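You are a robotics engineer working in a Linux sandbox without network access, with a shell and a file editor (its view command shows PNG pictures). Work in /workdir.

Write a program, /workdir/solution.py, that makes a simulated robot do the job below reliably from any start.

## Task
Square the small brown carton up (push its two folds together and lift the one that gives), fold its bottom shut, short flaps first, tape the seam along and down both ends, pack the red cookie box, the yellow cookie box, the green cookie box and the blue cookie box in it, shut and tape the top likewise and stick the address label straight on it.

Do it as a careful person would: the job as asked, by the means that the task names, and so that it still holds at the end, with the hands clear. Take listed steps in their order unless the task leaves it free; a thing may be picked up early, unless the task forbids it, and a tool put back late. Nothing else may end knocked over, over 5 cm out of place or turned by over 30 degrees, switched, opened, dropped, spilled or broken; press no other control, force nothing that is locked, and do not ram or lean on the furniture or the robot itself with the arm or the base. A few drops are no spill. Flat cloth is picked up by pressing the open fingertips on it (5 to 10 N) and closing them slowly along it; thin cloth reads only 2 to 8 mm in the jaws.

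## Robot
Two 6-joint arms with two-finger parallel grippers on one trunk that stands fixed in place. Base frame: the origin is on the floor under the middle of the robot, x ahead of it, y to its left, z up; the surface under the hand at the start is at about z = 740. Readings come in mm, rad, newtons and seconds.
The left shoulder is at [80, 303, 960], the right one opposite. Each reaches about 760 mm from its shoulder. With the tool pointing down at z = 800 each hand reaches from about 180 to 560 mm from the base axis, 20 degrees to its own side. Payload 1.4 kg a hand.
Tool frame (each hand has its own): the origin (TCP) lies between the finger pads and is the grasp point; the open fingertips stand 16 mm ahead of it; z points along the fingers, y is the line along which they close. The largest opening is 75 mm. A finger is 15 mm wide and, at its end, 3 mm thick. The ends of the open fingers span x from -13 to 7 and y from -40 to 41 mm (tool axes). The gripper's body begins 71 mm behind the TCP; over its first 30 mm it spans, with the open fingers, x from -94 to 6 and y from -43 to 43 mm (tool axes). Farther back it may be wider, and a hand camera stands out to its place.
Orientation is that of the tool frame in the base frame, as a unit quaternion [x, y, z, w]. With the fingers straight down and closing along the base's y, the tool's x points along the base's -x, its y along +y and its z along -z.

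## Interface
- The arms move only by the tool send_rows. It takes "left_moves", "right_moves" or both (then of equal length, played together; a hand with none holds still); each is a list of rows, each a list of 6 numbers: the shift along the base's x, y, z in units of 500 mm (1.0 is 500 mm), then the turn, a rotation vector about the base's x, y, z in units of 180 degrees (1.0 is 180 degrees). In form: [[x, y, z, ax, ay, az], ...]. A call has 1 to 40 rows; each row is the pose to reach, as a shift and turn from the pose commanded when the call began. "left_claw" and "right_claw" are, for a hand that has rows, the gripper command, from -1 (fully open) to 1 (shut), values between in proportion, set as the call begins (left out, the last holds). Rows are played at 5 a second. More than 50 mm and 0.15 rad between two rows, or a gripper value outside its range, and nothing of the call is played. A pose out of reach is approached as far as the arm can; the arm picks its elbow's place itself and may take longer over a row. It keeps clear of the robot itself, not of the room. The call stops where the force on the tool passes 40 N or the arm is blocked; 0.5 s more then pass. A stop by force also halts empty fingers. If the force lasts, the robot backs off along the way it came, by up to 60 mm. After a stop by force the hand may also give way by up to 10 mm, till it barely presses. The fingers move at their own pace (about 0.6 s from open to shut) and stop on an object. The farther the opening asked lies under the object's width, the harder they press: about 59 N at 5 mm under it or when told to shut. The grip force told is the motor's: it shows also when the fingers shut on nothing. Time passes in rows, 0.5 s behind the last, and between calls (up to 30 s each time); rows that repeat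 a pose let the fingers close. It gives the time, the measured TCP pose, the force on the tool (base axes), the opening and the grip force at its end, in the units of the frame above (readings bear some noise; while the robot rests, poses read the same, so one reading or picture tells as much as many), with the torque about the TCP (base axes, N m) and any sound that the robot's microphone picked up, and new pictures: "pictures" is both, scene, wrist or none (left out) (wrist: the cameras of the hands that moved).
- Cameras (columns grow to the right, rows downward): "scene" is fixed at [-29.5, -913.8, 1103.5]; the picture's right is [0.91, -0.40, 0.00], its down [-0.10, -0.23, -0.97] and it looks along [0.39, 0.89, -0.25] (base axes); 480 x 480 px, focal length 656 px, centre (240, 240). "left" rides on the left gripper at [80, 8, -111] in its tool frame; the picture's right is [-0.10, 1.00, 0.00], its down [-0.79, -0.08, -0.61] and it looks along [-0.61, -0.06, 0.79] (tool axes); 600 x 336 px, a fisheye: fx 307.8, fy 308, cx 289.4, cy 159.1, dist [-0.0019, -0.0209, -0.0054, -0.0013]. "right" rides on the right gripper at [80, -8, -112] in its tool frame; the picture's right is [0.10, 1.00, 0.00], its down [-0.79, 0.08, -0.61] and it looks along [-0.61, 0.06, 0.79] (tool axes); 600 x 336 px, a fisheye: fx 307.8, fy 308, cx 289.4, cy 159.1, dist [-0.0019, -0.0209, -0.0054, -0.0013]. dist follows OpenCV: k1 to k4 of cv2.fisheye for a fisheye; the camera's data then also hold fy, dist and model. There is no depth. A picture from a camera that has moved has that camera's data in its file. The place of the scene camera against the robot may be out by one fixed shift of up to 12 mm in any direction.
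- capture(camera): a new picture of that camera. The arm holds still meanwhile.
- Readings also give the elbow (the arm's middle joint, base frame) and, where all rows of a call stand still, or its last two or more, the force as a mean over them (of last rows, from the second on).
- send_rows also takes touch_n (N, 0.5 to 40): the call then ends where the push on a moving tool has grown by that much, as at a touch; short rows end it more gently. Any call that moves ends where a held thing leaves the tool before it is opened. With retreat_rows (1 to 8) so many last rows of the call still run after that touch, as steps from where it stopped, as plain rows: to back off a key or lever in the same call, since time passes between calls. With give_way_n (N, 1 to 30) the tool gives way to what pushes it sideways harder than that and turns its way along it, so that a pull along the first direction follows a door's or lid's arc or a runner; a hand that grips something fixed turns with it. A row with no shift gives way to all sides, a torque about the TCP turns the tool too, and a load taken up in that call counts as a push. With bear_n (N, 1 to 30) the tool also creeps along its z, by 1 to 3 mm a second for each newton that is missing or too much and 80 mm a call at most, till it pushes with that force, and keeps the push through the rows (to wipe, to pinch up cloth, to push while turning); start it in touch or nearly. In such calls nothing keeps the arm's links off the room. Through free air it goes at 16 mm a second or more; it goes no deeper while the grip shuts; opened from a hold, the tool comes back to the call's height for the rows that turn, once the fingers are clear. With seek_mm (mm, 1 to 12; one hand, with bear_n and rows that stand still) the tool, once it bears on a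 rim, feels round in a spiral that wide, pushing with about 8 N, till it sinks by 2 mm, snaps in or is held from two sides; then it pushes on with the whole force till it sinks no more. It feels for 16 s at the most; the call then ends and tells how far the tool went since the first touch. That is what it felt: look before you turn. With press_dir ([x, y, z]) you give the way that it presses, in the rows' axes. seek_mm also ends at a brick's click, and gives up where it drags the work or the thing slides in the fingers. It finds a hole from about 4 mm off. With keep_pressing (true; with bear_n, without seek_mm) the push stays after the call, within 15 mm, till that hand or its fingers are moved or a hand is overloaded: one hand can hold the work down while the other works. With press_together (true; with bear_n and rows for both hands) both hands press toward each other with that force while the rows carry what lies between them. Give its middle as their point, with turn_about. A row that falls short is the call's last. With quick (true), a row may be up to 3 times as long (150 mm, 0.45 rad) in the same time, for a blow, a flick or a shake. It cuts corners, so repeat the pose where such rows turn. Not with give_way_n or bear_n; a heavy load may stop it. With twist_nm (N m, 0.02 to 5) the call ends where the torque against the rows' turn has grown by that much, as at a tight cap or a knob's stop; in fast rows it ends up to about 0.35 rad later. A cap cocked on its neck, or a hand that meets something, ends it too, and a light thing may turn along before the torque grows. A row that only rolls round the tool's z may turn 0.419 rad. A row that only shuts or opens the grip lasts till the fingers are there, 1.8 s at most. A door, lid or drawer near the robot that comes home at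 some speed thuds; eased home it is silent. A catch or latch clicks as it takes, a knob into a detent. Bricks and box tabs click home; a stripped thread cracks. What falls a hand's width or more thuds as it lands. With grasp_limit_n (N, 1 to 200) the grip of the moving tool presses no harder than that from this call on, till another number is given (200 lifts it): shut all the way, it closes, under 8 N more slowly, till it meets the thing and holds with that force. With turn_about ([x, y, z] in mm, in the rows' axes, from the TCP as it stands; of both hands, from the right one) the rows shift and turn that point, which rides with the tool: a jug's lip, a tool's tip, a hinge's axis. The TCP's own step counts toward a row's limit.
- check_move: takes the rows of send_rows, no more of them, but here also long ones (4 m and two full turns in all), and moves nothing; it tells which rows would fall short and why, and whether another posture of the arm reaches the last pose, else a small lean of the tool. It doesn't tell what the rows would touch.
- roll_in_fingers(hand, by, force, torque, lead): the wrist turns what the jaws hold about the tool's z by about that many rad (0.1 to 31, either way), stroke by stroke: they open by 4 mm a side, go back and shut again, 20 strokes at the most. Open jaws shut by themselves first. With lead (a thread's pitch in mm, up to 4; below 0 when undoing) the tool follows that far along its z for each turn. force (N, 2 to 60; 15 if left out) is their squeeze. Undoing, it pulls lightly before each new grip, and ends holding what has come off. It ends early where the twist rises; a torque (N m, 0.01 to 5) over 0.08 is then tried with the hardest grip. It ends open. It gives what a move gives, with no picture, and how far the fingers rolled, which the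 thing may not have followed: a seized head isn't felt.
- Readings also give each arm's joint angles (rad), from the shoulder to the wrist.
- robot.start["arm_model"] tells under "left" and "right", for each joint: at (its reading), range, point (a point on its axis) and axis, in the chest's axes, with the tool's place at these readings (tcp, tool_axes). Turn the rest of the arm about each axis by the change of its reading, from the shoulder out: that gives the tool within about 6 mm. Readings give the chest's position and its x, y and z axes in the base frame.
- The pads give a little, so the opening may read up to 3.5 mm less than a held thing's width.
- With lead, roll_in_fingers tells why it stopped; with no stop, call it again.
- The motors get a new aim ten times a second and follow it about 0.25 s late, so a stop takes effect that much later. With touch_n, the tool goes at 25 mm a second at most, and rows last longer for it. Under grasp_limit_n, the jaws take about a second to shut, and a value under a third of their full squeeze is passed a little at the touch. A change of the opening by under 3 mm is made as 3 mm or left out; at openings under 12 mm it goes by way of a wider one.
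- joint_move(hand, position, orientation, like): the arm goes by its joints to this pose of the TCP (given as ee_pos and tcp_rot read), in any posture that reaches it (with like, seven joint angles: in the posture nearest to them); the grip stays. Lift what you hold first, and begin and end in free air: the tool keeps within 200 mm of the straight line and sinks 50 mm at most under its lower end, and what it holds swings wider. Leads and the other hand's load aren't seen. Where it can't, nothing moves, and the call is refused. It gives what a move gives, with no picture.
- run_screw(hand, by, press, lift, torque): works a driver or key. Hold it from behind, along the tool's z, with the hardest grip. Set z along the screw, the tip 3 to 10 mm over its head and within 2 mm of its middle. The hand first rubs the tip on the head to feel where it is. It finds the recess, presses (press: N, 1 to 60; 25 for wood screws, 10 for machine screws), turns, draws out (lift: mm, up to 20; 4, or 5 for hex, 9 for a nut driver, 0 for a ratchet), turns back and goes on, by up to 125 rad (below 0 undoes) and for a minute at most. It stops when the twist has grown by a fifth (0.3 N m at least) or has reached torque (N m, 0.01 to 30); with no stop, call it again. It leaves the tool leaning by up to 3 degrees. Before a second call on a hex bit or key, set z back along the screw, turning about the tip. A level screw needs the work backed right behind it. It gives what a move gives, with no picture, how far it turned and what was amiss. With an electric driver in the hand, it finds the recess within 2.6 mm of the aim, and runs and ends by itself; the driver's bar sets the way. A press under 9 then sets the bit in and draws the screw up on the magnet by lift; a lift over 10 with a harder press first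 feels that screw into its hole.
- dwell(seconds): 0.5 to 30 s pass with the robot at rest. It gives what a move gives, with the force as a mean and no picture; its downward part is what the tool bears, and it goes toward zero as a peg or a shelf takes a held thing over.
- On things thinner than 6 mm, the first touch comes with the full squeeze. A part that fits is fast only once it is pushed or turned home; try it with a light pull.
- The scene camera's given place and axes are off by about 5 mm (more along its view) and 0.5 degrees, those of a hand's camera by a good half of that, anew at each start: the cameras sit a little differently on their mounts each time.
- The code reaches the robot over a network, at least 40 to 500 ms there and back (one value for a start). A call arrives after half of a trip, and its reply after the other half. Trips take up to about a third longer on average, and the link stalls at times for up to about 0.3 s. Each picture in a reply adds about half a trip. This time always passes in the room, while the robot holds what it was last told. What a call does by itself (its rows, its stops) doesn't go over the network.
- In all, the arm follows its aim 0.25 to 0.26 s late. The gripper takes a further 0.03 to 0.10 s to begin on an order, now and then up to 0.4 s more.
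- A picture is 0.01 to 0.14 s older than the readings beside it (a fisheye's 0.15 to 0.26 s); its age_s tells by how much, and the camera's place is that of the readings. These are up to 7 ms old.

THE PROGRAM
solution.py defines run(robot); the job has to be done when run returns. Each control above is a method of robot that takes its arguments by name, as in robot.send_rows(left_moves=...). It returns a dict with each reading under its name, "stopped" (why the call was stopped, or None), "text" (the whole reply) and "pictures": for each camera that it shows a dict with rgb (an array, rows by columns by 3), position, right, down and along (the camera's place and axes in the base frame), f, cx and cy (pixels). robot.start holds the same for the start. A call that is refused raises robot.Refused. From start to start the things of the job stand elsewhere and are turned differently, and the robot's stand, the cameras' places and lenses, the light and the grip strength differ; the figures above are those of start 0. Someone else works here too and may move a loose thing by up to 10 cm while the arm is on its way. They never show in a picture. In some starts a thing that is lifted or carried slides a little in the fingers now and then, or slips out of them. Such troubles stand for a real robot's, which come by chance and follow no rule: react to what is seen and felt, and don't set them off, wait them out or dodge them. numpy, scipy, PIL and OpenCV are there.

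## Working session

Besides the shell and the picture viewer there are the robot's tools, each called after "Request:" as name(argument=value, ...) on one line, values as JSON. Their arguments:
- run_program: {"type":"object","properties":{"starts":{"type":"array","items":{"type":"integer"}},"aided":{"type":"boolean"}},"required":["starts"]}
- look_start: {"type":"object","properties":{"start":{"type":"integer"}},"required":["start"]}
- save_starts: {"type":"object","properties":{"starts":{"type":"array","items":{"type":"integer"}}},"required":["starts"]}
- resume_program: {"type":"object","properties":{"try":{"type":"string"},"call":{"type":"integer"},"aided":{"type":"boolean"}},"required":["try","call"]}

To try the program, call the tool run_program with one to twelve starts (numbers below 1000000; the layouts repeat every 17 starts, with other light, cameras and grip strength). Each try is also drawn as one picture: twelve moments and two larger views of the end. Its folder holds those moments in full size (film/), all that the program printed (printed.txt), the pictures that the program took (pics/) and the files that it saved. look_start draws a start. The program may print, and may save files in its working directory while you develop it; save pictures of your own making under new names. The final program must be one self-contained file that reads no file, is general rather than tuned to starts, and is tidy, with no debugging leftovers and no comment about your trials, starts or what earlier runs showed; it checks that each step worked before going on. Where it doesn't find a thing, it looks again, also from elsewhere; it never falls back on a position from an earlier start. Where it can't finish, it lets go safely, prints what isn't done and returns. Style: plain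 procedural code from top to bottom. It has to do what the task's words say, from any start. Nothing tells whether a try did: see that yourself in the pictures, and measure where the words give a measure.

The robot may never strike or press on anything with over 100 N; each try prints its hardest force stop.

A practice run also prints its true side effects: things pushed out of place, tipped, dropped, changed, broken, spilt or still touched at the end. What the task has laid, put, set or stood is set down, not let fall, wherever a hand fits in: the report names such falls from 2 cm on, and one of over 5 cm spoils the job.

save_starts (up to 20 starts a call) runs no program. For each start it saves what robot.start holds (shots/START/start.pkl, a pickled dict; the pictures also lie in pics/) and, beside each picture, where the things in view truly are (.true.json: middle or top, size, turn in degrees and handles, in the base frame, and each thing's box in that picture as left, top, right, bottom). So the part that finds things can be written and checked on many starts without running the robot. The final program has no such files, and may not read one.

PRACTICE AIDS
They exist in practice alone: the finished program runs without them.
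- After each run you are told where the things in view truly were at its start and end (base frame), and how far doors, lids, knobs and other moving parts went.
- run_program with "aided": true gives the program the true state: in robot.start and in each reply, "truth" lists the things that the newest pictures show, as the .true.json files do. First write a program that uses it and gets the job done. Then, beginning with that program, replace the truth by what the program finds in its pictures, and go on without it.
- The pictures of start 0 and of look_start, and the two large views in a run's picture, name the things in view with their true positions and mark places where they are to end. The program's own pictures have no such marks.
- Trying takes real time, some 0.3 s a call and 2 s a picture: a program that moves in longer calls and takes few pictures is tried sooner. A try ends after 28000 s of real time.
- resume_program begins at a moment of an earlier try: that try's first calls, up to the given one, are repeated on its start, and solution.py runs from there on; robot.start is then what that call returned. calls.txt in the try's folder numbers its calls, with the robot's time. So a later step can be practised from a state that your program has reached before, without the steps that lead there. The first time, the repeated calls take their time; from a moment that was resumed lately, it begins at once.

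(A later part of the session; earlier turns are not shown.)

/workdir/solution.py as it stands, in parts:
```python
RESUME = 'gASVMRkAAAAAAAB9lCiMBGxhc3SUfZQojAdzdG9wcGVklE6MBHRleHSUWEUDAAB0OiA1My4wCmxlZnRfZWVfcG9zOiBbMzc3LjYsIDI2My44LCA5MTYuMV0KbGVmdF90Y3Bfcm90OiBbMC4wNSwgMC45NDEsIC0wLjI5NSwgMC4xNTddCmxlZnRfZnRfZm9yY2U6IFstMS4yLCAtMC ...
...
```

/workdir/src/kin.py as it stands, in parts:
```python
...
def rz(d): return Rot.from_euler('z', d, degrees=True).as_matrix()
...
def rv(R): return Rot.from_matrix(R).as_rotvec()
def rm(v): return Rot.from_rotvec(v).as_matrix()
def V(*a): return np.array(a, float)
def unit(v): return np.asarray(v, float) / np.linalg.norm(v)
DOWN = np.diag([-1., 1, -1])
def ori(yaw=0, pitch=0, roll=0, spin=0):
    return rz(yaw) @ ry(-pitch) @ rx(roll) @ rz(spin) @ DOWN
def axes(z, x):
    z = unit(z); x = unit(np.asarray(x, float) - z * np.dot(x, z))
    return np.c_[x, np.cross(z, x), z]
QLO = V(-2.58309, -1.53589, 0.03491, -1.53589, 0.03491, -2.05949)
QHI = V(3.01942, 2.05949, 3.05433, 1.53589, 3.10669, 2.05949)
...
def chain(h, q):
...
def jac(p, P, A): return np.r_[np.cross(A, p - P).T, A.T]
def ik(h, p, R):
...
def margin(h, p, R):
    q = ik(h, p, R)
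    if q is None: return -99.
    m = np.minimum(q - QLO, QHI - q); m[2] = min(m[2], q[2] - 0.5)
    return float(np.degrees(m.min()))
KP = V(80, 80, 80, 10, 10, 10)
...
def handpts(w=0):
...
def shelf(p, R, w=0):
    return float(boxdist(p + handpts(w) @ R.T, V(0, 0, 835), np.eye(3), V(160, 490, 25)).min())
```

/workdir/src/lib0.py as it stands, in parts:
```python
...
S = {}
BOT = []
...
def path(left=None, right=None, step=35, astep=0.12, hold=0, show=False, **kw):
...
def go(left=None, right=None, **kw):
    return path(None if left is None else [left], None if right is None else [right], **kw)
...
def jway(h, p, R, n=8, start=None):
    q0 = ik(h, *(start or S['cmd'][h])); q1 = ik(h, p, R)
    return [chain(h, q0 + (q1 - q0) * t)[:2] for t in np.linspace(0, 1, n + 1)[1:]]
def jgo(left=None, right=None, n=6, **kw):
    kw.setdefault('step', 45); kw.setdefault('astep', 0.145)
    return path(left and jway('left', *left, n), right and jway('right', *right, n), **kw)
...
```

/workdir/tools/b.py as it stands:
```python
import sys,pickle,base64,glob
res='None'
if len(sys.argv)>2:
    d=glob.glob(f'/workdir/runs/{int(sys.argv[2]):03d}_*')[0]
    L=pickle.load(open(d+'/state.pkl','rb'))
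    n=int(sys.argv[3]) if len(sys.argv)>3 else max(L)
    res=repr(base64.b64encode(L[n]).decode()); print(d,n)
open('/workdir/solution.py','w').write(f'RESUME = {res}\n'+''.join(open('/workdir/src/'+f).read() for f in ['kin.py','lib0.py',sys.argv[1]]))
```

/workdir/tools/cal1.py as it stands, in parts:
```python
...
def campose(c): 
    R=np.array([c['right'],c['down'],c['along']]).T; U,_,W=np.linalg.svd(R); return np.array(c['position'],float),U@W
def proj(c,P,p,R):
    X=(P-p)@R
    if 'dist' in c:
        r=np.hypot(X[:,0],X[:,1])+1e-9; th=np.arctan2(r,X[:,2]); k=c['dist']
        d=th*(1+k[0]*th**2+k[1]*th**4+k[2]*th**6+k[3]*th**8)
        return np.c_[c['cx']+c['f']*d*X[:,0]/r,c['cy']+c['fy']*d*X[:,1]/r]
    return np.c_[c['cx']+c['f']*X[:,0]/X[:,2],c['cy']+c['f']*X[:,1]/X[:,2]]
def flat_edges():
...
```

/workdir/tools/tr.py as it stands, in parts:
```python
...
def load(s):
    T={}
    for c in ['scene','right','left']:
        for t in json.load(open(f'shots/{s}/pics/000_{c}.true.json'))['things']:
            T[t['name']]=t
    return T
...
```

```bash
cd /workdir
cat > tools/cal3.py <<'E'
from cal1 import *
np.set_printoptions(precision=2)
def measure(c,P,T,N,pose,rad):
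    if 'ch' not in c:
        im=c['rgb'].astype(float); c['br']=gaussian_filter(im.sum(2),1); c['ch']=gaussian_filter((im[...,0]-im[...,2]),0.7)
    u=proj(c,P,*pose); t=proj(c,P+T,*pose)-u; t/=np.linalg.norm(t,axis=1)[:,None]; n=np.c_[t[:,1],-t[:,0]]
    n*=np.sign(((proj(c,P+N,*pose)-u)*n).sum(1))[:,None]
    s=np.arange(-rad-3,rad+3.01,0.5); Q=u[:,None]+n[:,None]*s[None,:,None]
    f=map_coordinates(c['ch'],[Q[...,1]-.5,Q[...,0]-.5],order=1,cval=np.nan); b=map_coordinates(c['br'],[Q[...,1]-.5,Q[...,0]-.5],order=1,cval=0)
    g=np.nan_to_num(f[:,:-6]-f[:,6:]); g[(b[:,6:]<200)]=0
    k=g.argmax(1); ok=g.max(1)>15
    kk=np.clip(k,2,g.shape[1]-3); w=np.stack([g[np.arange(len(g)),kk+j] for j in range(-2,3)],1); w=np.maximum(w-w.min(1,keepdims=True),1e-6)
    off=s[3:-3][kk]+0.5*(w*np.arange(-2,3)).sum(1)/w.sum(1)
    return ok,(u+n*off[:,None])[ok],n[ok]
RES=[]
for d in sys.argv[1:]:
  out,TT=pickle.load(open(d+'/cal.pkl','rb'))
  P,T,N=flat_edges(); Rz=rz(TT['c']['yaw']); P=P@Rz.T+V(*TT['c']['centre'][:2],740);T=T@Rz.T;N=N@Rz.T
  for h in ('right','left'):
    O=[]
    for hh,c,r in out:
        if hh!=h: continue
        pt=V(*r[h+'_ee_pos']);Rt=Rot.from_quat(r[h+'_tcp_rot']).as_matrix(); pc,Rc=campose(c)
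        q=np.delete(r[h+'_joint angles'],2)
        O.append((c,q,Rt.T@(pc-pt),Rt.T@Rc))
    mp=np.mean([o[2] for o in O],0); mR=Rot.from_matrix([o[3] for o in O]).mean().as_matrix()
    def pose(o,x):
        p,R,_,_=chain(h,o[1]+np.radians(x[:6]))
        return p+x[12:15]+R@(mp+x[6:9]),R@rm(np.radians(x[9:12]))@mR
    sd=np.r_[[1]*3,[3]*3,[2]*3,[.3]*3,[15]*3]; x=np.zeros(15)
    for rad in (35,20,10,5,4):
        M=[measure(o[0],P,T,N,pose(o,x),rad) for o in O]
        def f(x): return np.concatenate([((proj(o[0],P[m[0]],*pose(o,x))-m[1])*m[2]).sum(1) for o,m in zip(O,M)]+[x/sd*2])
        r=least_squares(f,x,loss='soft_l1',f_scale=max(rad/6,0.5),x_scale=sd,max_nfev=15); x=r.x
    print(d[-7:],h[0],'med %.2f'%np.median(np.abs(r.fun)),x[:6],'cam',x[6:12],'base',x[12:]); RES.append((d,h,x))
pickle.dump(RES,open('/tmp/cal3.pkl','wb'))
E
cat > src/p1.py <<'E'
def main():
    c=V(*S['T']['c']['centre']); a=S['T']['c']['yaw']
    u=rz(a)@V(1,0,0); M=c+75*u
    rng=np.random.default_rng(1)
    park={'left':(V(250,450,980),ori(30,10)),'right':(V(250,-450,980),ori(-30,10))}
    out=[]
    go(left=park['left'])
    for h in ('right','left'):
        n=0; g=1 if h=='right' else -1
        while n<16:
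            R=ori(g*rng.uniform(-90,150),rng.uniform(-40,60),rng.uniform(-50,50))
            d=R@unit(V(-0.45,rng.uniform(-.3,.3),0.9)); cam=M+rng.normal(0,15,3)*V(1,1,0)-d*rng.uniform(240,400)
            p=cam-R@V(80,-8*g,-111)
            if margin(h,p,R)<6 or p[2]<830 or p[0]>500 or cam[2]<900 or d[2]>-.55: continue
            W=jway(h,p,R,10)
            if any((x+handpts()@r.T)[:,2].min()<800 or (x+handpts()@r.T)[:,0].min()<130 or shelf(x,r)<20 or ik(h,x,r)[1]<-.6 for x,r in W): continue
            r=path(**{h:W},hold=3,step=45,astep=0.145,pictures='wrist'); n+=1
            out.append((h,r['pictures'][h],S['last']))
        jgo(**{h:park[h]})
    pickle.dump((out,S['T']),open('cal.pkl','wb'))
E
python3 tools/b.py p1.py; cd tools; python3 cal3.py ../runs/011_start1 ../runs/011_start3
```

```text
_start1 r med 0.55 [-0.25  0.01  0.91 -2.02  0.61 -2.18] cam [-4.89  0.26  5.69 -0.07  0.18 -0.02] base [-5.28  2.51  0.95]
_start1 l med 0.42 [-1.24 -0.32  0.29  1.44 -0.97 -0.28] cam [-2.24 -2.35  2.98 -0.21 -0.13  0.03] base [ 3.68 -3.06 -2.18]
_start3 r med 0.43 [-0.05 -0.38  1.11  0.64  2.11  2.5 ] cam [-3.08 -0.04 -3.65 -0.02  0.07  0.01] base [ 6.4   3.34 -2.43]
_start3 l med 0.36 [-0.27  0.17  0.77 -3.68 -0.47  0.18] cam [-0.96 -1.55  3.31 -0.52  0.23  0.03] base [-11.24   1.28   4.02]
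```

Request:
run_program(starts=[0,4,5], aided=true)

```text
start 0: the program ran to its end; ended at 150 s after 35 calls; force stops 0; side effects: none; picture: runs/040_start0/film.png
truly, at the start (base frame, mm): small brown carton middle [350.0, 84.0, 741.0], turned -99.0 degrees; red cookie box middle [305.0, 311.0, 759.0], turned -77.0 degrees; small brown carton inside top [306.0, 91.0, 818.0], turned -99.0 degrees; yellow cookie box middle [413.0, 425.0, 759.0], turned -144.0 degrees; green cookie box middle [437.0, 292.0, 759.0], turned -54.0 degrees; blue cookie box middle [534.0, 454.0, 759.0], turned 179.0 degrees; address label middle [371.0, -434.0, 815.0], turned -90.0 degrees; small brown carton back bottom flap middle [239.0, -50.0, 750.0], turned to 0.0 degrees (shut 90.0, open 0.0); small brown carton back wall middle [326.0, -64.0, 750.0], turned to 178.0 degrees (shut 90.0, open 0.0); small brown carton right wall middle [322.0, -89.0, 744.0], turned to 2.0 degrees (shut 90.0, open 0.0); small brown carton front bottom flap middle [263.0, 98.0, 741.0], turned to 0.0 degrees (shut 90.0, open 0.0); small brown carton left bottom flap middle [271.0, 122.0, 748.0], turned to 0.0 degrees (shut 90.0, open 0.0); small brown carton left wall middle [354.0, 108.0, 748.0], turned to 2.0 degrees (shut 90.0, open 0.0); small brown carton back top flap middle [413.0, -78.0, 750.0], turned to 0.0 degrees (shut 90.0, open 0.0); small brown carton right top flap middle [405.0, -103.0, 744.0], turned to -0.0 degrees (shut 90.0, open 0.0); small brown carton front top flap middle [437.0, 70.0, 741.0], turned to 0.0 degrees (shut 90.0, open 0.0)
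truly, at the end (base frame, mm): red cookie box middle [305.0, 311.0, 759.0], turned -77.0 degrees; small brown carton inside top [306.0, 91.0, 818.0], turned -99.0 degrees; yellow cookie box middle [413.0, 425.0, 759.0], turned -144.0 degrees; green cookie box middle [437.0, 292.0, 759.0], turned -54.0 degrees; blue cookie box middle [534.0, 454.0, 759.0], turned 179.0 degrees; address label middle [371.0, -434.0, 815.0], turned -90.0 degrees; label feeder middle [397.0, -434.0, 777.0], turned -90.0 degrees; red tape gun middle [444.0, -260.0, 769.0], turned 20.0 degrees; small brown carton left bottom flap middle [271.0, 122.0, 748.0], turned to 0.0 degrees (shut 90.0, open 0.0); small brown carton front bottom flap middle [263.0, 98.0, 741.0], turned to 0.0 degrees (shut 90.0, open 0.0); small brown carton left wall middle [354.0, 108.0, 748.0], turned to 2.0 degrees (shut 90.0, open 0.0); small brown carton right wall middle [322.0, -89.0, 744.0], turned to 2.0 degrees (shut 90.0, open 0.0)
truly, parts that move: small brown carton back bottom flap turns from 90 (shut) to 0 (open) degrees: 0 at the start, 0 to 0 on the way, 0 at the end; small brown carton back wall turns from 90 (shut) to 0 (open) degrees: 178 at the start, 178 to 178 on the way, 178 at the end; small brown carton right wall turns from 90 (shut) to 0 (open) degrees: 2 at the start, 2 to 2 on the way, 2 at the end; small brown carton front bottom flap turns from 90 (shut) to 0 (open) degrees: 0 at the start, 0 to 0 on the way, 0 at the end; small brown carton left bottom flap turns from 90 (shut) to 0 (open) degrees: 0 at the start, 0 to 0 on the way, 0 at the end; small brown carton left wall turns from 90 (shut) to 0 (open) degrees: 2 at the start, 2 to 2 on the way, 2 at the end; small brown carton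 back top flap turns from 90 (shut) to 0 (open) degrees: 0 at the start, 0 to 0 on the way, 0 at the end; small brown carton right top flap turns from 90 (shut) to 0 (open) degrees: -0 at the start, -0 to -0 on the way, -0 at the end
calls 35

start 4: the program ran to its end; ended at 158 s after 35 calls; force stops 0; side effects: none; picture: runs/040_start4/film.png
truly, at the start (base frame, mm): small brown carton middle [456.0, 30.0, 741.0], turned -101.0 degrees; red cookie box middle [437.0, 376.0, 759.0], turned -102.0 degrees; small brown carton inside top [412.0, 39.0, 818.0], turned -101.0 degrees; yellow cookie box middle [543.0, 223.0, 759.0], turned 1.0 degrees; green cookie box middle [688.0, 219.0, 759.0], turned 95.0 degrees; blue cookie box middle [632.0, -95.0, 759.0], turned -161.0 degrees; address label middle [447.0, -472.0, 815.0], turned -91.0 degrees; small brown carton left bottom flap middle [378.0, 71.0, 748.0], turned to 0.0 degrees (shut 90.0, open 0.0); label feeder middle [473.0, -472.0, 777.0], turned -91.0 degrees; small brown carton front bottom flap middle [370.0, 47.0, 741.0], turned to 0.0 degrees (shut 90.0, open 0.0); small brown carton left wall middle [461.0, 55.0, 748.0], turned to 2.0 degrees (shut 90.0, open 0.0); red tape gun middle [425.0, -311.0, 769.0], turned 6.0 degrees; small brown carton left top flap middle [544.0, 38.0, 748.0], turned to 0.0 degrees (shut 90.0, open 0.0); small brown carton front top flap middle [542.0, 13.0, 741.0], turned to 0.0 degrees (shut 90.0, open 0.0); small brown carton back bottom flap middle [340.0, -100.0, 750.0], turned to 0.0 degrees (shut 90.0, open 0.0); small brown carton right bottom flap middle [339.0, -125.0, 744.0], turned to -0.0 degrees (shut 90.0, open 0.0)
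truly, at the end (base frame, mm): red cookie box middle [437.0, 376.0, 759.0], turned -102.0 degrees; small brown carton inside top [412.0, 39.0, 818.0], turned -101.0 degrees; yellow cookie box middle [543.0, 223.0, 759.0], turned 1.0 degrees; green cookie box middle [688.0, 219.0, 759.0], turned 95.0 degrees; blue cookie box middle [632.0, -95.0, 759.0], turned -161.0 degrees; address label middle [447.0, -472.0, 815.0], turned -91.0 degrees; label feeder middle [473.0, -472.0, 777.0], turned -91.0 degrees; red tape gun middle [425.0, -311.0, 769.0], turned 6.0 degrees; small brown carton right bottom flap middle [339.0, -125.0, 744.0], turned to -0.0 degrees (shut 90.0, open 0.0); small brown carton right wall middle [422.0, -142.0, 744.0], turned to 2.0 degrees (shut 90.0, open 0.0); small brown carton back bottom flap middle [340.0, -100.0, 750.0], turned to 0.0 degrees (shut 90.0, open 0.0); small brown carton back wall middle [427.0, -117.0, 750.0], turned to 178.0 degrees (shut 90.0, open 0.0)
truly, parts that move: small brown carton left bottom flap turns from 90 (shut) to 0 (open) degrees: 0 at the start, 0 to 0 on the way, 0 at the end; small brown carton front bottom flap turns from 90 (shut) to 0 (open) degrees: 0 at the start, 0 to 0 on the way, 0 at the end; small brown carton left wall turns from 90 (shut) to 0 (open) degrees: 2 at the start, 2 to 2 on the way, 2 at the end; small brown carton left top flap turns from 90 (shut) to 0 (open) degrees: 0 at the start, 0 to 0 on the way, 0 at the end; small brown carton front top flap turns from 90 (shut) to 0 (open) degrees: 0 at the start, 0 to 0 on the way, 0 at the end; small brown carton back bottom flap turns from 90 (shut) to 0 (open) degrees: 0 at the start, 0 to 0 on the way, 0 at the end; small brown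 carton right bottom flap turns from 90 (shut) to 0 (open) degrees: -0 at the start, -0 to -0 on the way, -0 at the end; small brown carton right wall turns from 90 (shut) to 0 (open) degrees: 2 at the start, 2 to 2 on the way, 2 at the end
calls 35

start 5: the program ran to its end; ended at 147 s after 35 calls; force stops 0; side effects: none; picture: runs/040_start5/film.png
truly, at the start (base frame, mm): small brown carton middle [377.0, 119.0, 741.0], turned -64.0 degrees; red cookie box middle [331.0, 358.0, 759.0], turned 132.0 degrees; small brown carton inside top [337.0, 100.0, 818.0], turned -64.0 degrees; yellow cookie box middle [512.0, 396.0, 759.0], turned -14.0 degrees; green cookie box middle [354.0, 485.0, 759.0], turned 62.0 degrees; blue cookie box middle [575.0, 224.0, 759.0], turned 159.0 degrees; address label middle [606.0, -375.0, 815.0], turned -100.0 degrees; small brown carton back bottom flap middle [362.0, -54.0, 750.0], turned to 0.0 degrees (shut 90.0, open 0.0); small brown carton front bottom flap middle [297.0, 81.0, 741.0], turned to 0.0 degrees (shut 90.0, open 0.0); small brown carton left bottom flap middle [290.0, 105.0, 748.0], turned to 0.0 degrees (shut 90.0, open 0.0); small brown carton back wall middle [442.0, -16.0, 750.0], turned to 178.0 degrees (shut 90.0, open 0.0); small brown carton left wall middle [366.0, 141.0, 748.0], turned to 2.0 degrees (shut 90.0, open 0.0); small brown carton back top flap middle [521.0, 22.0, 750.0], turned to 0.0 degrees (shut 90.0, open 0.0); red tape gun middle [371.0, -275.0, 769.0], turned 11.0 degrees; small brown carton front top flap middle [456.0, 157.0, 741.0], turned to 0.0 degrees (shut 90.0, open 0.0); small brown carton left top flap middle [442.0, 178.0, 748.0], turned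 to 0.0 degrees (shut 90.0, open 0.0)
truly, at the end (base frame, mm): small brown carton middle [377.0, 119.0, 741.0], turned -64.0 degrees; red cookie box middle [331.0, 358.0, 759.0], turned 132.0 degrees; small brown carton inside top [337.0, 100.0, 818.0], turned -64.0 degrees; yellow cookie box middle [512.0, 396.0, 759.0], turned -14.0 degrees; green cookie box middle [354.0, 485.0, 759.0], turned 62.0 degrees; blue cookie box middle [575.0, 224.0, 759.0], turned 159.0 degrees; address label middle [606.0, -375.0, 815.0], turned -100.0 degrees; red tape gun middle [371.0, -275.0, 769.0], turned 11.0 degrees; small brown carton left wall middle [366.0, 141.0, 748.0], turned to 2.0 degrees (shut 90.0, open 0.0); small brown carton left top flap middle [442.0, 178.0, 748.0], turned to 0.0 degrees (shut 90.0, open 0.0); small brown carton left bottom flap middle [290.0, 105.0, 748.0], turned to 0.0 degrees (shut 90.0, open 0.0); small brown carton front top flap middle [456.0, 157.0, 741.0], turned to 0.0 degrees (shut 90.0, open 0.0); small brown carton front bottom flap middle [297.0, 81.0, 741.0], turned to 0.0 degrees (shut 90.0, open 0.0); label feeder middle [632.0, -380.0, 777.0], turned -100.0 degrees
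truly, parts that move: small brown carton back bottom flap turns from 90 (shut) to 0 (open) degrees: 0 at the start, 0 to 0 on the way, 0 at the end; small brown carton front bottom flap turns from 90 (shut) to 0 (open) degrees: 0 at the start, 0 to 0 on the way, 0 at the end; small brown carton left bottom flap turns from 90 (shut) to 0 (open) degrees: 0 at the start, 0 to 0 on the way, 0 at the end; small brown carton back wall turns from 90 (shut) to 0 (open) degrees: 178 at the start, 178 to 178 on the way, 178 at the end; small brown carton left wall turns from 90 (shut) to 0 (open) degrees: 2 at the start, 2 to 2 on the way, 2 at the end; small brown carton back top flap turns from 90 (shut) to 0 (open) degrees: 0 at the start, 0 to 0 on the way, 0 at the end; small brown carton front top flap turns from 90 (shut) to 0 (open) degrees: 0 at the start, 0 to 0 on the way, 0 at the end; small brown carton left top flap turns from 90 (shut) to 0 (open) degrees: 0 at the start, 0 to 0 on the way, 0 at the end
calls 35
```

```bash
cd /workdir/tools && python3 cal3.py ../runs/011_start1 ../runs/011_start3 ../runs/040_start0 ../runs/040_start4 ../runs/040_start5 && cat > /tmp/a.py <<'E'
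import sys,pickle; sys.path.insert(0,'/workdir/src')
from kin import *
from scipy.optimize import least_squares
RES=pickle.load(open('/tmp/cal3.pkl','rb'))
def f(q):
    return np.array([chain(h,q+np.radians(x[:6]))[0]-chain(h,q)[0]+x[12:] for d,h,x in RES])
q0=ik('right',V(350,-300,850),DOWN); print(np.degrees(q0),f(q0))
r=least_squares(lambda q:np.r_[f(q).ravel(),(q-q0)*.5],q0); print(np.degrees(r.x),chain('right',r.x)[:2],f(r.x))
E
python3 /tmp/a.py
```

```text
_start1 r med 0.55 [-0.25  0.01  0.91 -2.02  0.61 -2.18] cam [-4.89  0.26  5.69 -0.07  0.18 -0.02] base [-5.28  2.51  0.95]
_start1 l med 0.42 [-1.24 -0.32  0.29  1.44 -0.97 -0.28] cam [-2.24 -2.35  2.98 -0.21 -0.13  0.03] base [ 3.68 -3.06 -2.18]
_start3 r med 0.43 [-0.05 -0.38  1.11  0.64  2.11  2.5 ] cam [-3.08 -0.04 -3.65 -0.02  0.07  0.01] base [ 6.4   3.34 -2.43]
_start3 l med 0.36 [-0.27  0.17  0.77 -3.68 -0.47  0.18] cam [-0.96 -1.55  3.31 -0.52  0.23  0.03] base [-11.24   1.28   4.02]
_start0 r med 0.47 [ 0.42 -0.42  1.09 -5.8   0.4  -0.34] cam [-0.78  2.21  1.94 -0.11 -0.5  -0.03] base [-14.52  -0.34   5.6 ]
_start0 l med 0.54 [-0.38  0.2  -0.02 -2.03 -0.2   1.34] cam [-2.25 -1.43 -3.77  0.28  0.08  0.02] base [-8.95 -0.61 -0.76]
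_start4 r med 0.65 [0.81 0.23 0.56 0.19 2.04 2.49] cam [ 2.8  -1.33 -2.1  -0.19 -0.56  0.04] base [6.54 0.37 1.74]
_start4 l med 0.72 [ 0.28  1.49  0.29  1.37 -0.97  1.41] cam [ 0.28 -0.47  0.91 -0.32 -0.13  0.01] base [15.72  7.41  9.13]
_start5 r med 0.50 [-0.8  -0.2   1.16  0.85 -1.82 -3.29] cam [-4.59 -2.57 -0.71  0.08 -0.04  0.02] base [10.17  2.64 -0.75]
_start5 l med 0.76 [-0.79  0.41  1.29  2.37 -0.45  1.49] cam [-0.09 -3.03  2.33 -0.48 -0.19  0.02] base [17.13  0.39  4.07]
[  0.   20.1 111.4  48.5  90.    0. ] [[-2.5 -2.2 -3.4]
 [-3.6  0.5 -0.4]
 [-2.5 -1.1 -3.5]
 [-0.9  1.2 -1.7]
 [ 3.9  0.5  0.7]
 [-0.6 -0.2 -3. ]
 [ 1.9  0.4 -0.9]
 [ 5.2  2.1  2.6]
 [-0.2  1.5 -2.6]
 [-1.6  1.7  0.6]]
[ -0.8  44.7 103.9  30.6  76.7   2. ] (array([ 404.4, -265.2,  733.9]), array([[-1. ,  0. ,  0. ],
       [ 0. ,  1. ,  0.2],
       [-0. ,  0.2, -1. ]])) [[-3.5 -2.4 -3.4]
 [-2.4  1.7  0.6]
 [-2.7 -0.9 -3.4]
 [-2.1  1.6 -0.7]
 [ 3.   0.7  1.8]
 [-0.9  0.3 -2.8]
 [ 0.4  1.3 -1.7]
 [ 2.   1.8  2.3]
 [-0.4  0.8 -1. ]
 [-2.9  2.2  1.6]]
```

```bash
cd /workdir && cat > /tmp/a.py <<'E'
import sys,pickle; sys.path.insert(0,'/workdir/src')
from kin import *
np.set_printoptions(precision=2)
def grav(h,q):
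    p,R,P,A=chain(h,q)
    ms=[(1,0.5*(P[1]+P[2]),1.3),(2,0.5*(P[2]+P[3]),0.9),(3,P[4],0.45),(4,P[5],0.4),(5,p-80*R[:,2]-30*R[:,0],0.6)]
    return np.array([sum(A[j]@np.cross(c-P[j],V(0,0,-9.81*m)) for k,c,m in ms if k>=j) for j in range(6)])/1000
for d in ('040_start0','040_start4','040_start5'):
  L=pickle.load(open(f'/workdir/runs/{d}/state.pkl','rb'))
  for h in('right','left'):
    rows=[];prev=None
    for n in sorted(L):
        S=pickle.loads(L[n]); r=S['last']; qc=ik(h,*S['cmd'][h]); qm=ik(h,V(*r[h+'_ee_pos']),Rot.from_quat(r[h+'_tcp_rot']).as_matrix())
        if prev is not None and np.abs(qc-prev).max()>.1: rows.append((np.degrees(qm-qc),np.degrees(qc-prev),grav(h,qm),np.degrees(qm-np.delete(r[h+'_joint angles'],2))))
        prev=qc
    E,D,G,K=[np.array(x) for x in zip(*rows)]
    o=''
    for j in range(6):
        m=np.abs(D[:,j])>3; A=np.c_[np.sign(D[m,j]),G[m,j]]
        x=np.linalg.lstsq(A,E[m,j],rcond=None)[0]; o+=' | %.2f g%.2f sd%.2f'%(x[0],x[1],(E[m,j]-A@x).std())
    print(d,h[0],o,np.abs(K).max(0))
E
python3 /tmp/a.py
```

```text
040_start0 r  | -0.23 g0.00 sd0.08 | -0.58 g0.01 sd0.16 | -0.52 g-0.01 sd0.16 | -0.30 g0.13 sd0.13 | -0.38 g-0.08 sd0.14 | -0.33 g2.17 sd0.12 [0.07 0.13 0.14 0.18 0.15 0.14]
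040_start0 l  | -0.35 g0.00 sd0.09 | -0.57 g-0.02 sd0.12 | -0.58 g0.04 sd0.19 | -0.38 g0.15 sd0.18 | -0.55 g0.22 sd0.19 | -0.31 g-1.99 sd0.11 [0.08 0.09 0.16 0.16 0.16 0.1 ]
040_start4 r  | -0.30 g0.00 sd0.12 | -0.57 g-0.00 sd0.30 | -0.53 g0.02 sd0.41 | -0.45 g-0.07 sd0.34 | -0.45 g0.70 sd0.16 | -0.41 g-3.95 sd0.17 [0.07 0.14 0.12 0.13 0.14 0.15]
040_start4 l  | -0.14 g0.00 sd0.21 | -0.60 g0.00 sd0.31 | -0.32 g0.03 sd0.46 | -0.30 g0.19 sd0.35 | -0.61 g0.16 sd0.12 | -0.29 g-1.14 sd0.24 [0.11 0.21 0.27 0.22 0.1  0.15]
040_start5 r  | -0.21 g0.00 sd0.07 | -0.71 g-0.00 sd0.12 | -0.54 g0.01 sd0.17 | -0.38 g0.07 sd0.21 | -0.31 g0.57 sd0.14 | -0.43 g0.71 sd0.13 [0.09 0.09 0.17 0.25 0.14 0.11]
040_start5 l  | -0.24 g0.00 sd0.09 | -0.61 g-0.01 sd0.18 | -0.57 g0.02 sd0.23 | -0.45 g0.11 sd0.20 | -0.48 g0.24 sd0.16 | -0.39 g0.51 sd0.15 [0.08 0.16 0.21 0.18 0.12 0.18]
```

```bash
cd /workdir
cat > src/lib1.py <<'E'
import pickle, copy, base64
Z = V(0, 0, 1)
HANDS = ('left', 'right')
LOG = {}; S = {}; BOT = []
PLAY = np.radians([.25, .6, .55, .4, .45, .35])
CAL0 = {'right': (np.radians([.15, -.5, .8, -5.55, .65, -.3]), V(-20, .5, 3.3)), 'left': (np.radians([-.38, .2, 0, -2.03, -.2, 1.34]), V(-8.6, -.5, .5))}
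def rad(d): return np.radians(d)
def az(a): return rz(a) @ V(1, 0, 0)
def run(robot):
    BOT.append(robot)
    if RESUME: S.update(pickle.loads(base64.b64decode(RESUME)))
    else: S.update(T={}, n=0)
    note(robot.start)
    if 'cal' not in S: S['cal'] = CAL0
    if 'cmd' not in S: S['cmd'] = {h: raw(h) for h in HANDS}
    if 'aim' not in S:
        S['aim'] = {h: true(h, *S['cmd'][h]) + (np.zeros(6),) for h in HANDS}; S['play'] = {h: np.zeros(6) for h in HANDS}
    try: main()
    finally:
        keep(); pickle.dump(LOG, open('state.pkl', 'wb')); print('calls', S['n'])
def keep(): LOG[S['n']] = pickle.dumps({k: v for k, v in S.items() if k != 'pics'})
def call(name, **kw):
    if S['n'] not in LOG: keep()
    r = getattr(BOT[0], name)(**kw); S['n'] += 1; note(r); return r
def note(r):
    if 'left_ee_pos' in r: S['last'] = {k: v for k, v in r.items() if k != 'pictures'}
    S.setdefault('pics', {}).update(r.get('pictures') or {})
    if r.get('truth') is not None: S['now'] = {t['name'].replace('small brown carton', 'c').strip(): t for t in r['truth']}; S['T'].update(S['now'])
def raw(h):
    r = S['last']; return np.array(r[h + '_ee_pos'], float), Rot.from_quat(r[h + '_tcp_rot']).as_matrix()
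def true(h, p, R):
    off, base = S['cal'][h]; p, R = chain(h, ik(h, p, R) + off)[:2]; return p + base, R
def meas(h): return true(h, *raw(h))
def force(h): return np.array(S['last'][h + '_ft_force'])
def joints(h, p, R):
    off, base = S['cal'][h]; q = ik(h, np.asarray(p, float) - base, R)
    return None if q is None else q - off
def marg(h, p, R, *_):
    q = joints(h, p, R)
    if q is None: return -99.
    m = np.minimum(q - QLO, QHI - q); m[2] = min(m[2], q[2] - 0.5)
    return float(np.degrees(m.min()))
def bearing(h, p, R, loads):
    q = ik(h, p, R)
    if q is None: return p, R
    _, _, P, A = chain(h, q)
    return p, R, sum(jac(at, P, A)[:3].T @ np.asarray(F, float) for at, F in loads) / 1000 / KP
def full(x): return (np.asarray(x[0], float), x[1], x[2] if len(x) > 2 else np.zeros(6))
def path(left=None, right=None, step=35, astep=0.12, hold=0, show=False, **kw):
    T = {h: [full(x) for x in t] for h, t in (('left', left), ('right', right)) if t is not None}
    rows = {h: [] for h in T}; cur = {h: S['aim'][h] for h in T}
    for k in range(len(next(iter(T.values())))):
        n = max(max(1, int(np.ceil(np.linalg.norm(T[h][k][0] - cur[h][0]) / step)), int(np.ceil(np.linalg.norm(rv(T[h][k][1] @ cur[h][1].T)) / astep))) for h in T)
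        for h in T:
            (p0, R0, t0), (p, R, t) = cur[h], T[h][k]; w = rv(R @ R0.T)
            rows[h] += [(p0 + (p - p0) * s, rm(w * s) @ R0, t0 + (t - t0) * s) for s in np.arange(1, n + 1) / n]
            cur[h] = T[h][k]
    out = {}
    for h in T:
        rows[h] += [rows[h][-1]] * hold
        m = [marg(h, *x) for x in rows[h]]
        if min(m) < 1:
            q = joints(h, *rows[h][int(np.argmin(m))][:2]); print('!! margin', h, round(min(m)), None if q is None else np.degrees(q).round(), 'row', int(np.argmin(m)), 'of', len(m))
            if min(m) < -6: raise RuntimeError('reach')
        q0 = joints(h, *S['aim'][h][:2]) + S['aim'][h][2]; s = S['play'][h]; out[h] = []
        for p, R, t in rows[h]:
            q = joints(h, p, R) + t; s = np.clip(s + (q - q0) / rad(.2), -1, 1); q0 = q
            out[h].append((chain(h, np.clip(q + PLAY * s, QLO + .01, QHI - .01))[:2], s))
    N = len(next(iter(rows.values())))
    for i0 in range(0, N, 40):
        a = {}; i1 = min(N, i0 + 40)
        for h in T:
            p0, R0 = S['cmd'][h]
            a[h + '_moves'] = [list(map(float, np.r_[(p - p0) / 500, rv(R @ R0.T) / np.pi])) for (p, R), _ in out[h][i0:i1]]
        k2 = dict(kw)
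        if i1 < N: k2.pop('pictures', None)
        r = call('send_rows', **a, **k2)
        for h in T: S['cmd'][h], S['play'][h] = out[h][i1 - 1]; S['aim'][h] = rows[h][i1 - 1]
        odd = [k + ': ' + str(r[k]) for k in r if not k.startswith(('left_', 'right_', 'chest', 'left joints', 'right joints', 'stop')) and k not in ('t', 'text', 'pictures', 'truth')]
        bad = r['stopped'] or any('out of reach' in o for o in odd)
        if show or bad or odd:
            for h in T:
                p, R = meas(h)
                print('#%d' % S['n'], h[0], 'at', p, 'err', p - S['aim'][h][0], np.degrees(rv(R @ S['aim'][h][1].T)), 'F', force(h), 'op', r[h + '_opening'])
            if bad or odd: print('   ', r['stopped'] or '', *odd)
        if bad:
            for h in T: S['cmd'][h] = raw(h); S['aim'][h] = full(meas(h)); S['play'][h] = np.zeros(6)
        keep()
        if bad: break
    return r
def go(left=None, right=None, **kw): return path(left and [left], right and [right], **kw)
def seq(L, **k): return path([x['left'] for x in L], [x['right'] for x in L], **k)
def jway(h, p, R, n=8, start=None):
    q0 = ik(h, *(start or S['aim'][h])[:2]); q1 = ik(h, p, R)
    return [chain(h, q0 + (q1 - q0) * t)[:2] for t in np.linspace(0, 1, n + 1)[1:]]
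def jgo(left=None, right=None, n=6, **kw):
    kw.setdefault('step', 38); kw.setdefault('astep', 0.115)
    return path(left and jway('left', *left[:2], n), right and jway('right', *right[:2], n), **kw)
def claw(h, v, n=1, **kw):
    r = call('send_rows', **{h + '_moves': [[0.] * 6] * n, h + '_claw': v}, **kw)
    print('#%d' % S['n'], h, 'claw', r[h + '_opening'], r[h + '_grasp_force']); return r
def jaw(mm): return 1 - mm / 37.5
def snap(*cams):
    for c in cams: call('capture', camera=c)
def cs(tag='', extra=()):
    T = S['now']; o = '#%d %s ' % (S['n'], tag)
    if 'c left wall' in T and 'c right wall' in T: o += 'mid %s ' % ((V(*T['c left wall']['centre']) + V(*T['c right wall']['centre'])) / 2).round()
    if 'c' in T: o += 'y%s t%s ' % (T['c']['yaw'], T['c']['tilt'])
    w = [T[k]['now'] if k != 'c back wall' else 180 - T[k]['now'] for k in ('c left wall', 'c right wall', 'c back wall') if k in T]
    if w: o += 'th=%.1f ' % w[0]
    for k in sorted(T):
        if 'flap' in k and abs(T[k]['now']) > 0.9: o += k.split()[1][0].upper() + k.split()[2][0] + '=%.0f ' % T[k]['now']
    for k in extra:
        if k in T: o += '| %s %s y%s t%s ' % (k[-5:], T[k]['centre'], T[k].get('yaw'), T[k].get('tilt'))
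    print(o.replace('.0', ''))
def tip(p, R): return (np.asarray(p, float) - 16 * R[:, 2], R)
def rep(*hs):
    o = ''
    for h in hs or HANDS:
        p, R = meas(h); o += ' %s %s F%s' % (h[0], p + 16 * R[:, 2], force(h))
    cs(o)
def ms(h, L): print(h, [round(marg(h, *x)) for x in L])
def cframe():
    T = S['T']; a = V(*T['c left wall']['centre']); b = V(*T['c right wall']['centre'])
    return (a + b) / 2, np.degrees(np.arctan2(*(b - a)[1::-1]))
def flapR(h, a, lean, ob=0):
    g = 1 if h == 'right' else -1
    f = V(np.sin(rad(lean)), 0, -np.cos(rad(lean))); nrm = np.cross(f, V(0, 1, 0))
    z = rm(nrm * rad(ob * g)) @ f
    return rz(a) @ axes(z, -g * np.cross(nrm, z))
def flapP(h, hinge, a, lean, ob=0, d=42):
    f = rz(a) @ V(np.sin(rad(lean)), 0, -np.cos(rad(lean)))
    return np.asarray(hinge, float) - d * f, flapR(h, a, lean, ob)
def foldtip(hinge, out, ang, r, off):
    a = rad(ang); along = Z * np.cos(a) - out * np.sin(a); nrm = out * np.cos(a) + Z * np.sin(a)
    return hinge + r * along + off * nrm, nrm
ROL = V(142, -52, 0)
def gunR(m, e):
    e = rad(e); gx = -(m * np.cos(e) + Z * np.sin(e)); gy = -m * np.sin(e) + Z * np.cos(e)
    return np.c_[gx, gy, np.cross(gx, gy)]
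def guntool(pr, G, gx, p): return pr + G @ (V(gx, -18, 0) - ROL), G @ ori(0, p)
def gs(tag=''):
    t = S['now'].get('red tape gun'); print('#%d' % S['n'], tag, t and {k: v for k, v in t.items() if k not in ('name', 'box')})
E
sed -i "s/'lib0.py'/'lib1.py'/" tools/b.py
cat > /tmp/a.py <<'E'
import sys; sys.path.insert(0,'/workdir/src')
exec(open('/workdir/src/kin.py').read()+open('/workdir/src/lib1.py').read()); S['cal']=CAL0
for ob in (15,25,35,45):
    print(ob,'pick',[round(marg('right',*flapP('right',V(x,-40,894),0,l,ob))) for x in (332,360) for l in (80,90)],
      'set',[round(marg('right',*flapP('right',V(320,0,915)+az(a)*76+az(a-90)*30,a,0,ob))) for a in (0,-20,-40,-65)])
E
python3 /tmp/a.py
```

```text
15 pick [21, -13, 20, -11] set [8, 17, 22, 25]
25 pick [9, -21, 10, -18] set [19, 30, 36, 38]
35 pick [-1, -28, 1, -24] set [29, 43, 51, 51]
45 pick [-10, -34, -6, -29] set [39, 56, 55, 48]
```

```bash
cd /workdir && cat > src/p1.py <<'E'
def main():
    h='right'; H=V(332,-55,894)
    p,R=flapP(h,H,0,78,15,38)
    path(right=[tip(V(360,-190,1000),ori(0,12,30))],right_claw=jaw(45))
    jgo(right=(p-65*R[:,2]+Z*70,R))
    path(right=[(p-65*R[:,2]-Z*18,R),(p+V(0,0,-3),R)],hold=1,step=15,show=True); cs()
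    r=go(right=(p+Z*5,R),hold=3,right_claw=1); cs(); print(r['right_opening'])
    L=[flapP(h,H+V(0,0,50),0,78,15,38)]+[flapP(h,V(335+(78-l)*.8,-50,950+min(78-l,40)*.5),0,l,15+(78-l)*.2,38) for l in (60,45,30,15)]+[flapP(h,V(396,-45,940),0,0,30,38)]; ms(h,L)
    path(right=L,hold=1,step=20,astep=.1,show=True); cs()
    go(right=flapP(h,V(396,-45,914),0,0,30,38),hold=1,step=8,show=True,pictures='scene'); cs()
    c,a=cframe(); u=az(a); c[2]=912; n=az(a+90)
    def P(ang,r=55,off=8,F=0,b=35,up=0):
        t,nn=foldtip(c-100*u+n*(45-30*np.clip((ang-45)/45,0,1)),-u,ang,r,off); t=t+Z*up
        return bearing('left',*tip(t,ori(a,b)),[(t,-F*nn)])
    jgo(left=P(0,55,45,up=60),left_claw=1); cs()
    go(left=P(0,55,25),hold=1); rep()
    for x in (10,20,30,45,60,90,110,130,145):
        go(left=P(x,F=min(x/15,3)),hold=2,step=8); rep()
    snap('scene')
    for x in (120,100,80,60):
        go(left=P(x),hold=1,step=10); rep()
    go(left=P(60,up=70),pictures='both'); rep()
E
python3 tools/b.py p1.py 32 23
```

```text
/workdir/runs/032_start0 23
```

Request:
resume_program(try="032_start0", call=23, aided=true)

```text
start 0: the program ran to its end; ended at 77 s after 23 calls; force stops 0; side effects: none; picture: runs/041_start0/film.png
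truly, at the start (base frame, mm): small brown carton middle [350.0, 84.0, 741.0], turned -99.0 degrees; red cookie box middle [305.0, 311.0, 759.0], turned -77.0 degrees; small brown carton inside top [306.0, 91.0, 818.0], turned -99.0 degrees; yellow cookie box middle [413.0, 425.0, 759.0], turned -144.0 degrees; green cookie box middle [437.0, 292.0, 759.0], turned -54.0 degrees; blue cookie box middle [534.0, 454.0, 759.0], turned 179.0 degrees; address label middle [371.0, -434.0, 815.0], turned -90.0 degrees; small brown carton back bottom flap middle [239.0, -50.0, 750.0], turned to 0.0 degrees (shut 90.0, open 0.0); small brown carton back wall middle [326.0, -64.0, 750.0], turned to 178.0 degrees (shut 90.0, open 0.0); small brown carton right wall middle [322.0, -89.0, 744.0], turned to 2.0 degrees (shut 90.0, open 0.0); small brown carton front bottom flap middle [263.0, 98.0, 741.0], turned to 0.0 degrees (shut 90.0, open 0.0); small brown carton left bottom flap middle [271.0, 122.0, 748.0], turned to 0.0 degrees (shut 90.0, open 0.0); small brown carton left wall middle [354.0, 108.0, 748.0], turned to 2.0 degrees (shut 90.0, open 0.0); small brown carton back top flap middle [413.0, -78.0, 750.0], turned to 0.0 degrees (shut 90.0, open 0.0); small brown carton right top flap middle [405.0, -103.0, 744.0], turned to -0.0 degrees (shut 90.0, open 0.0); small brown carton front top flap middle [437.0, 70.0, 741.0], turned to 0.0 degrees (shut 90.0, open 0.0)
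truly, at the end (base frame, mm): small brown carton middle [388.0, 6.0, 741.0], turned -88.0 degrees; red cookie box middle [305.0, 311.0, 759.0], turned -77.0 degrees; yellow cookie box middle [413.0, 425.0, 759.0], turned -144.0 degrees; blue cookie box middle [534.0, 454.0, 759.0], turned 179.0 degrees; address label middle [371.0, -434.0, 815.0], turned -90.0 degrees; small brown carton back wall middle [389.0, -23.0, 892.0], turned to 101.0 degrees (shut 90.0, open 0.0); small brown carton back top flap middle [477.0, -19.0, 892.0], turned to 0.0 degrees (shut 90.0, open 0.0); small brown carton back bottom flap middle [301.0, -26.0, 891.0], turned to 1.6 degrees (shut 90.0, open 0.0); small brown carton right wall middle [392.0, -110.0, 817.0], turned to 79.0 degrees (shut 90.0, open 0.0); small brown carton right top flap middle [477.0, -107.0, 816.0], turned to -0.0 degrees (shut 90.0, open 0.0); small brown carton right bottom flap middle [308.0, -113.0, 816.0], turned to -0.0 degrees (shut 90.0, open 0.0); small brown carton left wall middle [384.0, 93.0, 817.0], turned to 79.0 degrees (shut 90.0, open 0.0); small brown carton left top flap middle [469.0, 96.0, 817.0], turned to 0.0 degrees (shut 90.0, open 0.0); small brown carton left bottom flap middle [300.0, 90.0, 817.0], turned to 0.0 degrees (shut 90.0, open 0.0); small brown carton front top flap middle [476.0, 9.0, 742.0], turned to 0.1 degrees (shut 90.0, open 0.0); small brown carton front bottom flap middle [300.0, 2.0, 742.0], turned to 0.0 degrees (shut 90.0, open 0.0)
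truly, parts that move: small brown carton back bottom flap turns from 90 (shut) to 0 (open) degrees: 0 at the start, 0 to 1.6 on the way, 1.6 at the end; small brown carton back wall turns from 90 (shut) to 0 (open) degrees: 178 at the start, 96.8 to 178 on the way, 101 at the end; small brown carton right wall turns from 90 (shut) to 0 (open) degrees: 2 at the start, 2 to 83.2 on the way, 79 at the end; small brown carton front bottom flap turns from 90 (shut) to 0 (open) degrees: 0 at the start, 0 to 0 on the way, 0 at the end; small brown carton left bottom flap turns from 90 (shut) to 0 (open) degrees: 0 at the start, 0 to 0 on the way, 0 at the end; small brown carton left wall turns from 90 (shut) to 0 (open) degrees: 2 at the start, 2 to 83.2 on the way, 79 at the end; small brown carton back top flap turns from 90 (shut) to 0 (open) degrees: 0 at the start, 0 to 0 on the way, 0 at the end; small brown carton right top flap turns from 90 (shut) to 0 (open) degrees: -0 at the start, -0 to -0 on the way, -0 at the end
0.1] F [-1.   0.4  1.1] op 44.8
     right hand out of reach, approached as far as the arm can: row 6 (row 6: the arm would meet the robot's body; short by 13.0 mm and 0.0 rad)
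#26  mid [382.  -4. 818.] y-89 t0 th=83.2 
#27  mid [388.  -4. 818.] y-88 t0 th=83 Bb=2 
0.0
right [22, 37, 51, 49, 32, 19]
#28 r at [394.2 -47.6 974.8] err [-1.8 -2.6 -3.2] [-0.3 -0.2  0.7] F [-3.  -0.5 -0.7] op 0.0
#28  mid [388.  -4. 818.] y-88 t0 th=83 Bb=2 
#29 r at [395.4 -47.6 949.8] err [-0.6 -2.6 -2.2] [-0.2 -0.5  0.6] F [0.3 0.3 0.3] op 0.0
#29  mid [388.  -4. 818.] y-88 t0 th=83 Bb=2 
#30  mid [388.  -4. 818.] y-88 t0 th=83 Bb=2 
#31  l [428.9 123.5 965.9] F[ 1.9 -0.1  0.6] r [395.4 -39.7 935.7] F[ 0.  -0.1  1.3] mid [388.  -4. 818.] y-88 t0 th=83 Bb=2 
#32  l [428.7  94.6 967.8] F[-2.6  1.4 -0.9] r [395.4 -39.7 935.7] F[0.4 0.7 1.5] mid [388.  -4. 818.] y-88 t0 th=83 Bb=2 
#33  l [429.2  81.2 966. ] F[-2.5  0.9  0. ] r [395.4 -39.7 935.7] F[1.4 0.7 0.7] mid [388.  -4. 818.] y-88 t0 th=83 Bb=2 
#34  l [430.   71.7 961.7] F[-1.5  0.6 -0.3] r [395.4 -39.7 935.7] F[ 0.8 -0.4  0.8] mid [388.  -4. 818.] y-88 t0 th=83 Bb=2 
#35  l [427.9  58.3 952.4] F[ 0.7 -0.2  0.4] r [395.4 -39.7 935.7] F[0.7 1.1 1.1] mid [388.  -4. 818.] y-88 t0 th=83 Bb=2 
#36  l [417.   52.7 935.9] F[ 2.3 -0.1  0.3] r [395.4 -39.7 935.7] F[0.7 0.6 0.2] mid [388.  -4. 818.] y-88 t0 th=83 Bb=2 
#37  l [395.7  49.  906.1] F[ 1.8 -0.4  0.1] r [395.4 -39.7 935.7] F[ 0.2 -0.5 -0.6] mid [388.  -4. 818.] y-88 t0 th=83 Bb=2 
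#38  l [395.4  47.5 895.2] F[ 0.7 -1.2  4.9] r [395.4 -39.7 935.7] F[1.2 0.9 0.5] mid [388.  -6. 817.] y-88 t0 th=80.7 Bb=2 
#39  l [396.4  37.5 892.4] F[-0.5 -3.4  8.1] r [395.4 -39.7 935.7] F[ 0.2 -0.1  1. ] mid [388. -12. 816.] y-88 t0 th=76.1 Bb=2 
#40  l [396.8  40.3 892.5] F[-1.5 -3.5 11.2] r [395.4 -39.7 935.7] F[0.3 0.2 0.8] mid [388. -12. 816.] y-88 t0 th=76.9 Bb=2 
#42  l [400.4  43.2 900.6] F[-1.   0.9 -0.5] r [395.4 -39.8 935.7] F[1.1 0.3 0.5] mid [388.  -8. 817.] y-88 t0 th=79 Bb=2 
#43  l [400.2  40.2 914.3] F[-1.6  1.4 -0.6] r [395.4 -39.7 935.7] F[-0.3 -0.2  1.1] mid [388.  -8. 817.] y-88 t0 th=79 Bb=2 
#44  l [404.8  43.7 928.5] F[-2.6  0.9 -1.1] r [395.4 -39.5 935.8] F[0.1 1.  0.5] mid [388.  -8. 817.] y-88 t0 th=79 Bb=2 
#45  l [419.4  53.9 945.6] F[-2.1  0.3 -1.6] r [395.5 -39.6 935.8] F[0.5 0.7 1.4] mid [388.  -8. 817.] y-88 t0 th=79 Bb=2 
#46  l [ 419.4   55.3 1014.9] F[-3.4  1.  -3.3] r [395.5 -39.6 935.8] F[0.5 0.2 0.9] mid [388.  -8. 817.] y-88 t0 th=79 Bb=2 
calls 46
```

```bash
cd /workdir && head -8 runs/041_start0/printed.txt | cut -c1-200; python3 tools/v.py -c 2 -s .9
```

```text
#26 r at [232.6 -73.3 909.5] err [-62.3 -18.3  10.6] [-0.4 -0.1 -0.1] F [-1.   0.4  1.1] op 44.8
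     right hand out of reach, approached as far as the arm can: row 6 (row 6: the arm would meet the robot's body; short by 13.0 mm and 0.0 rad)
#26  mid [382.  -4. 818.] y-89 t0 th=83.2 
#27  mid [388.  -4. 818.] y-88 t0 th=83 Bb=2 
0.0
right [22, 37, 51, 49, 32, 19]
#28 r at [394.2 -47.6 974.8] err [-1.8 -2.6 -3.2] [-0.3 -0.2  0.7] F [-3.  -0.5 -0.7] op 0.0
#28  mid [388.  -4. 818.] y-88 t0 th=83 Bb=2 
/workdir/runs/041_start0 ['041_scene', '056_scene', '062_left', '062_scene'] (972, 864)
```

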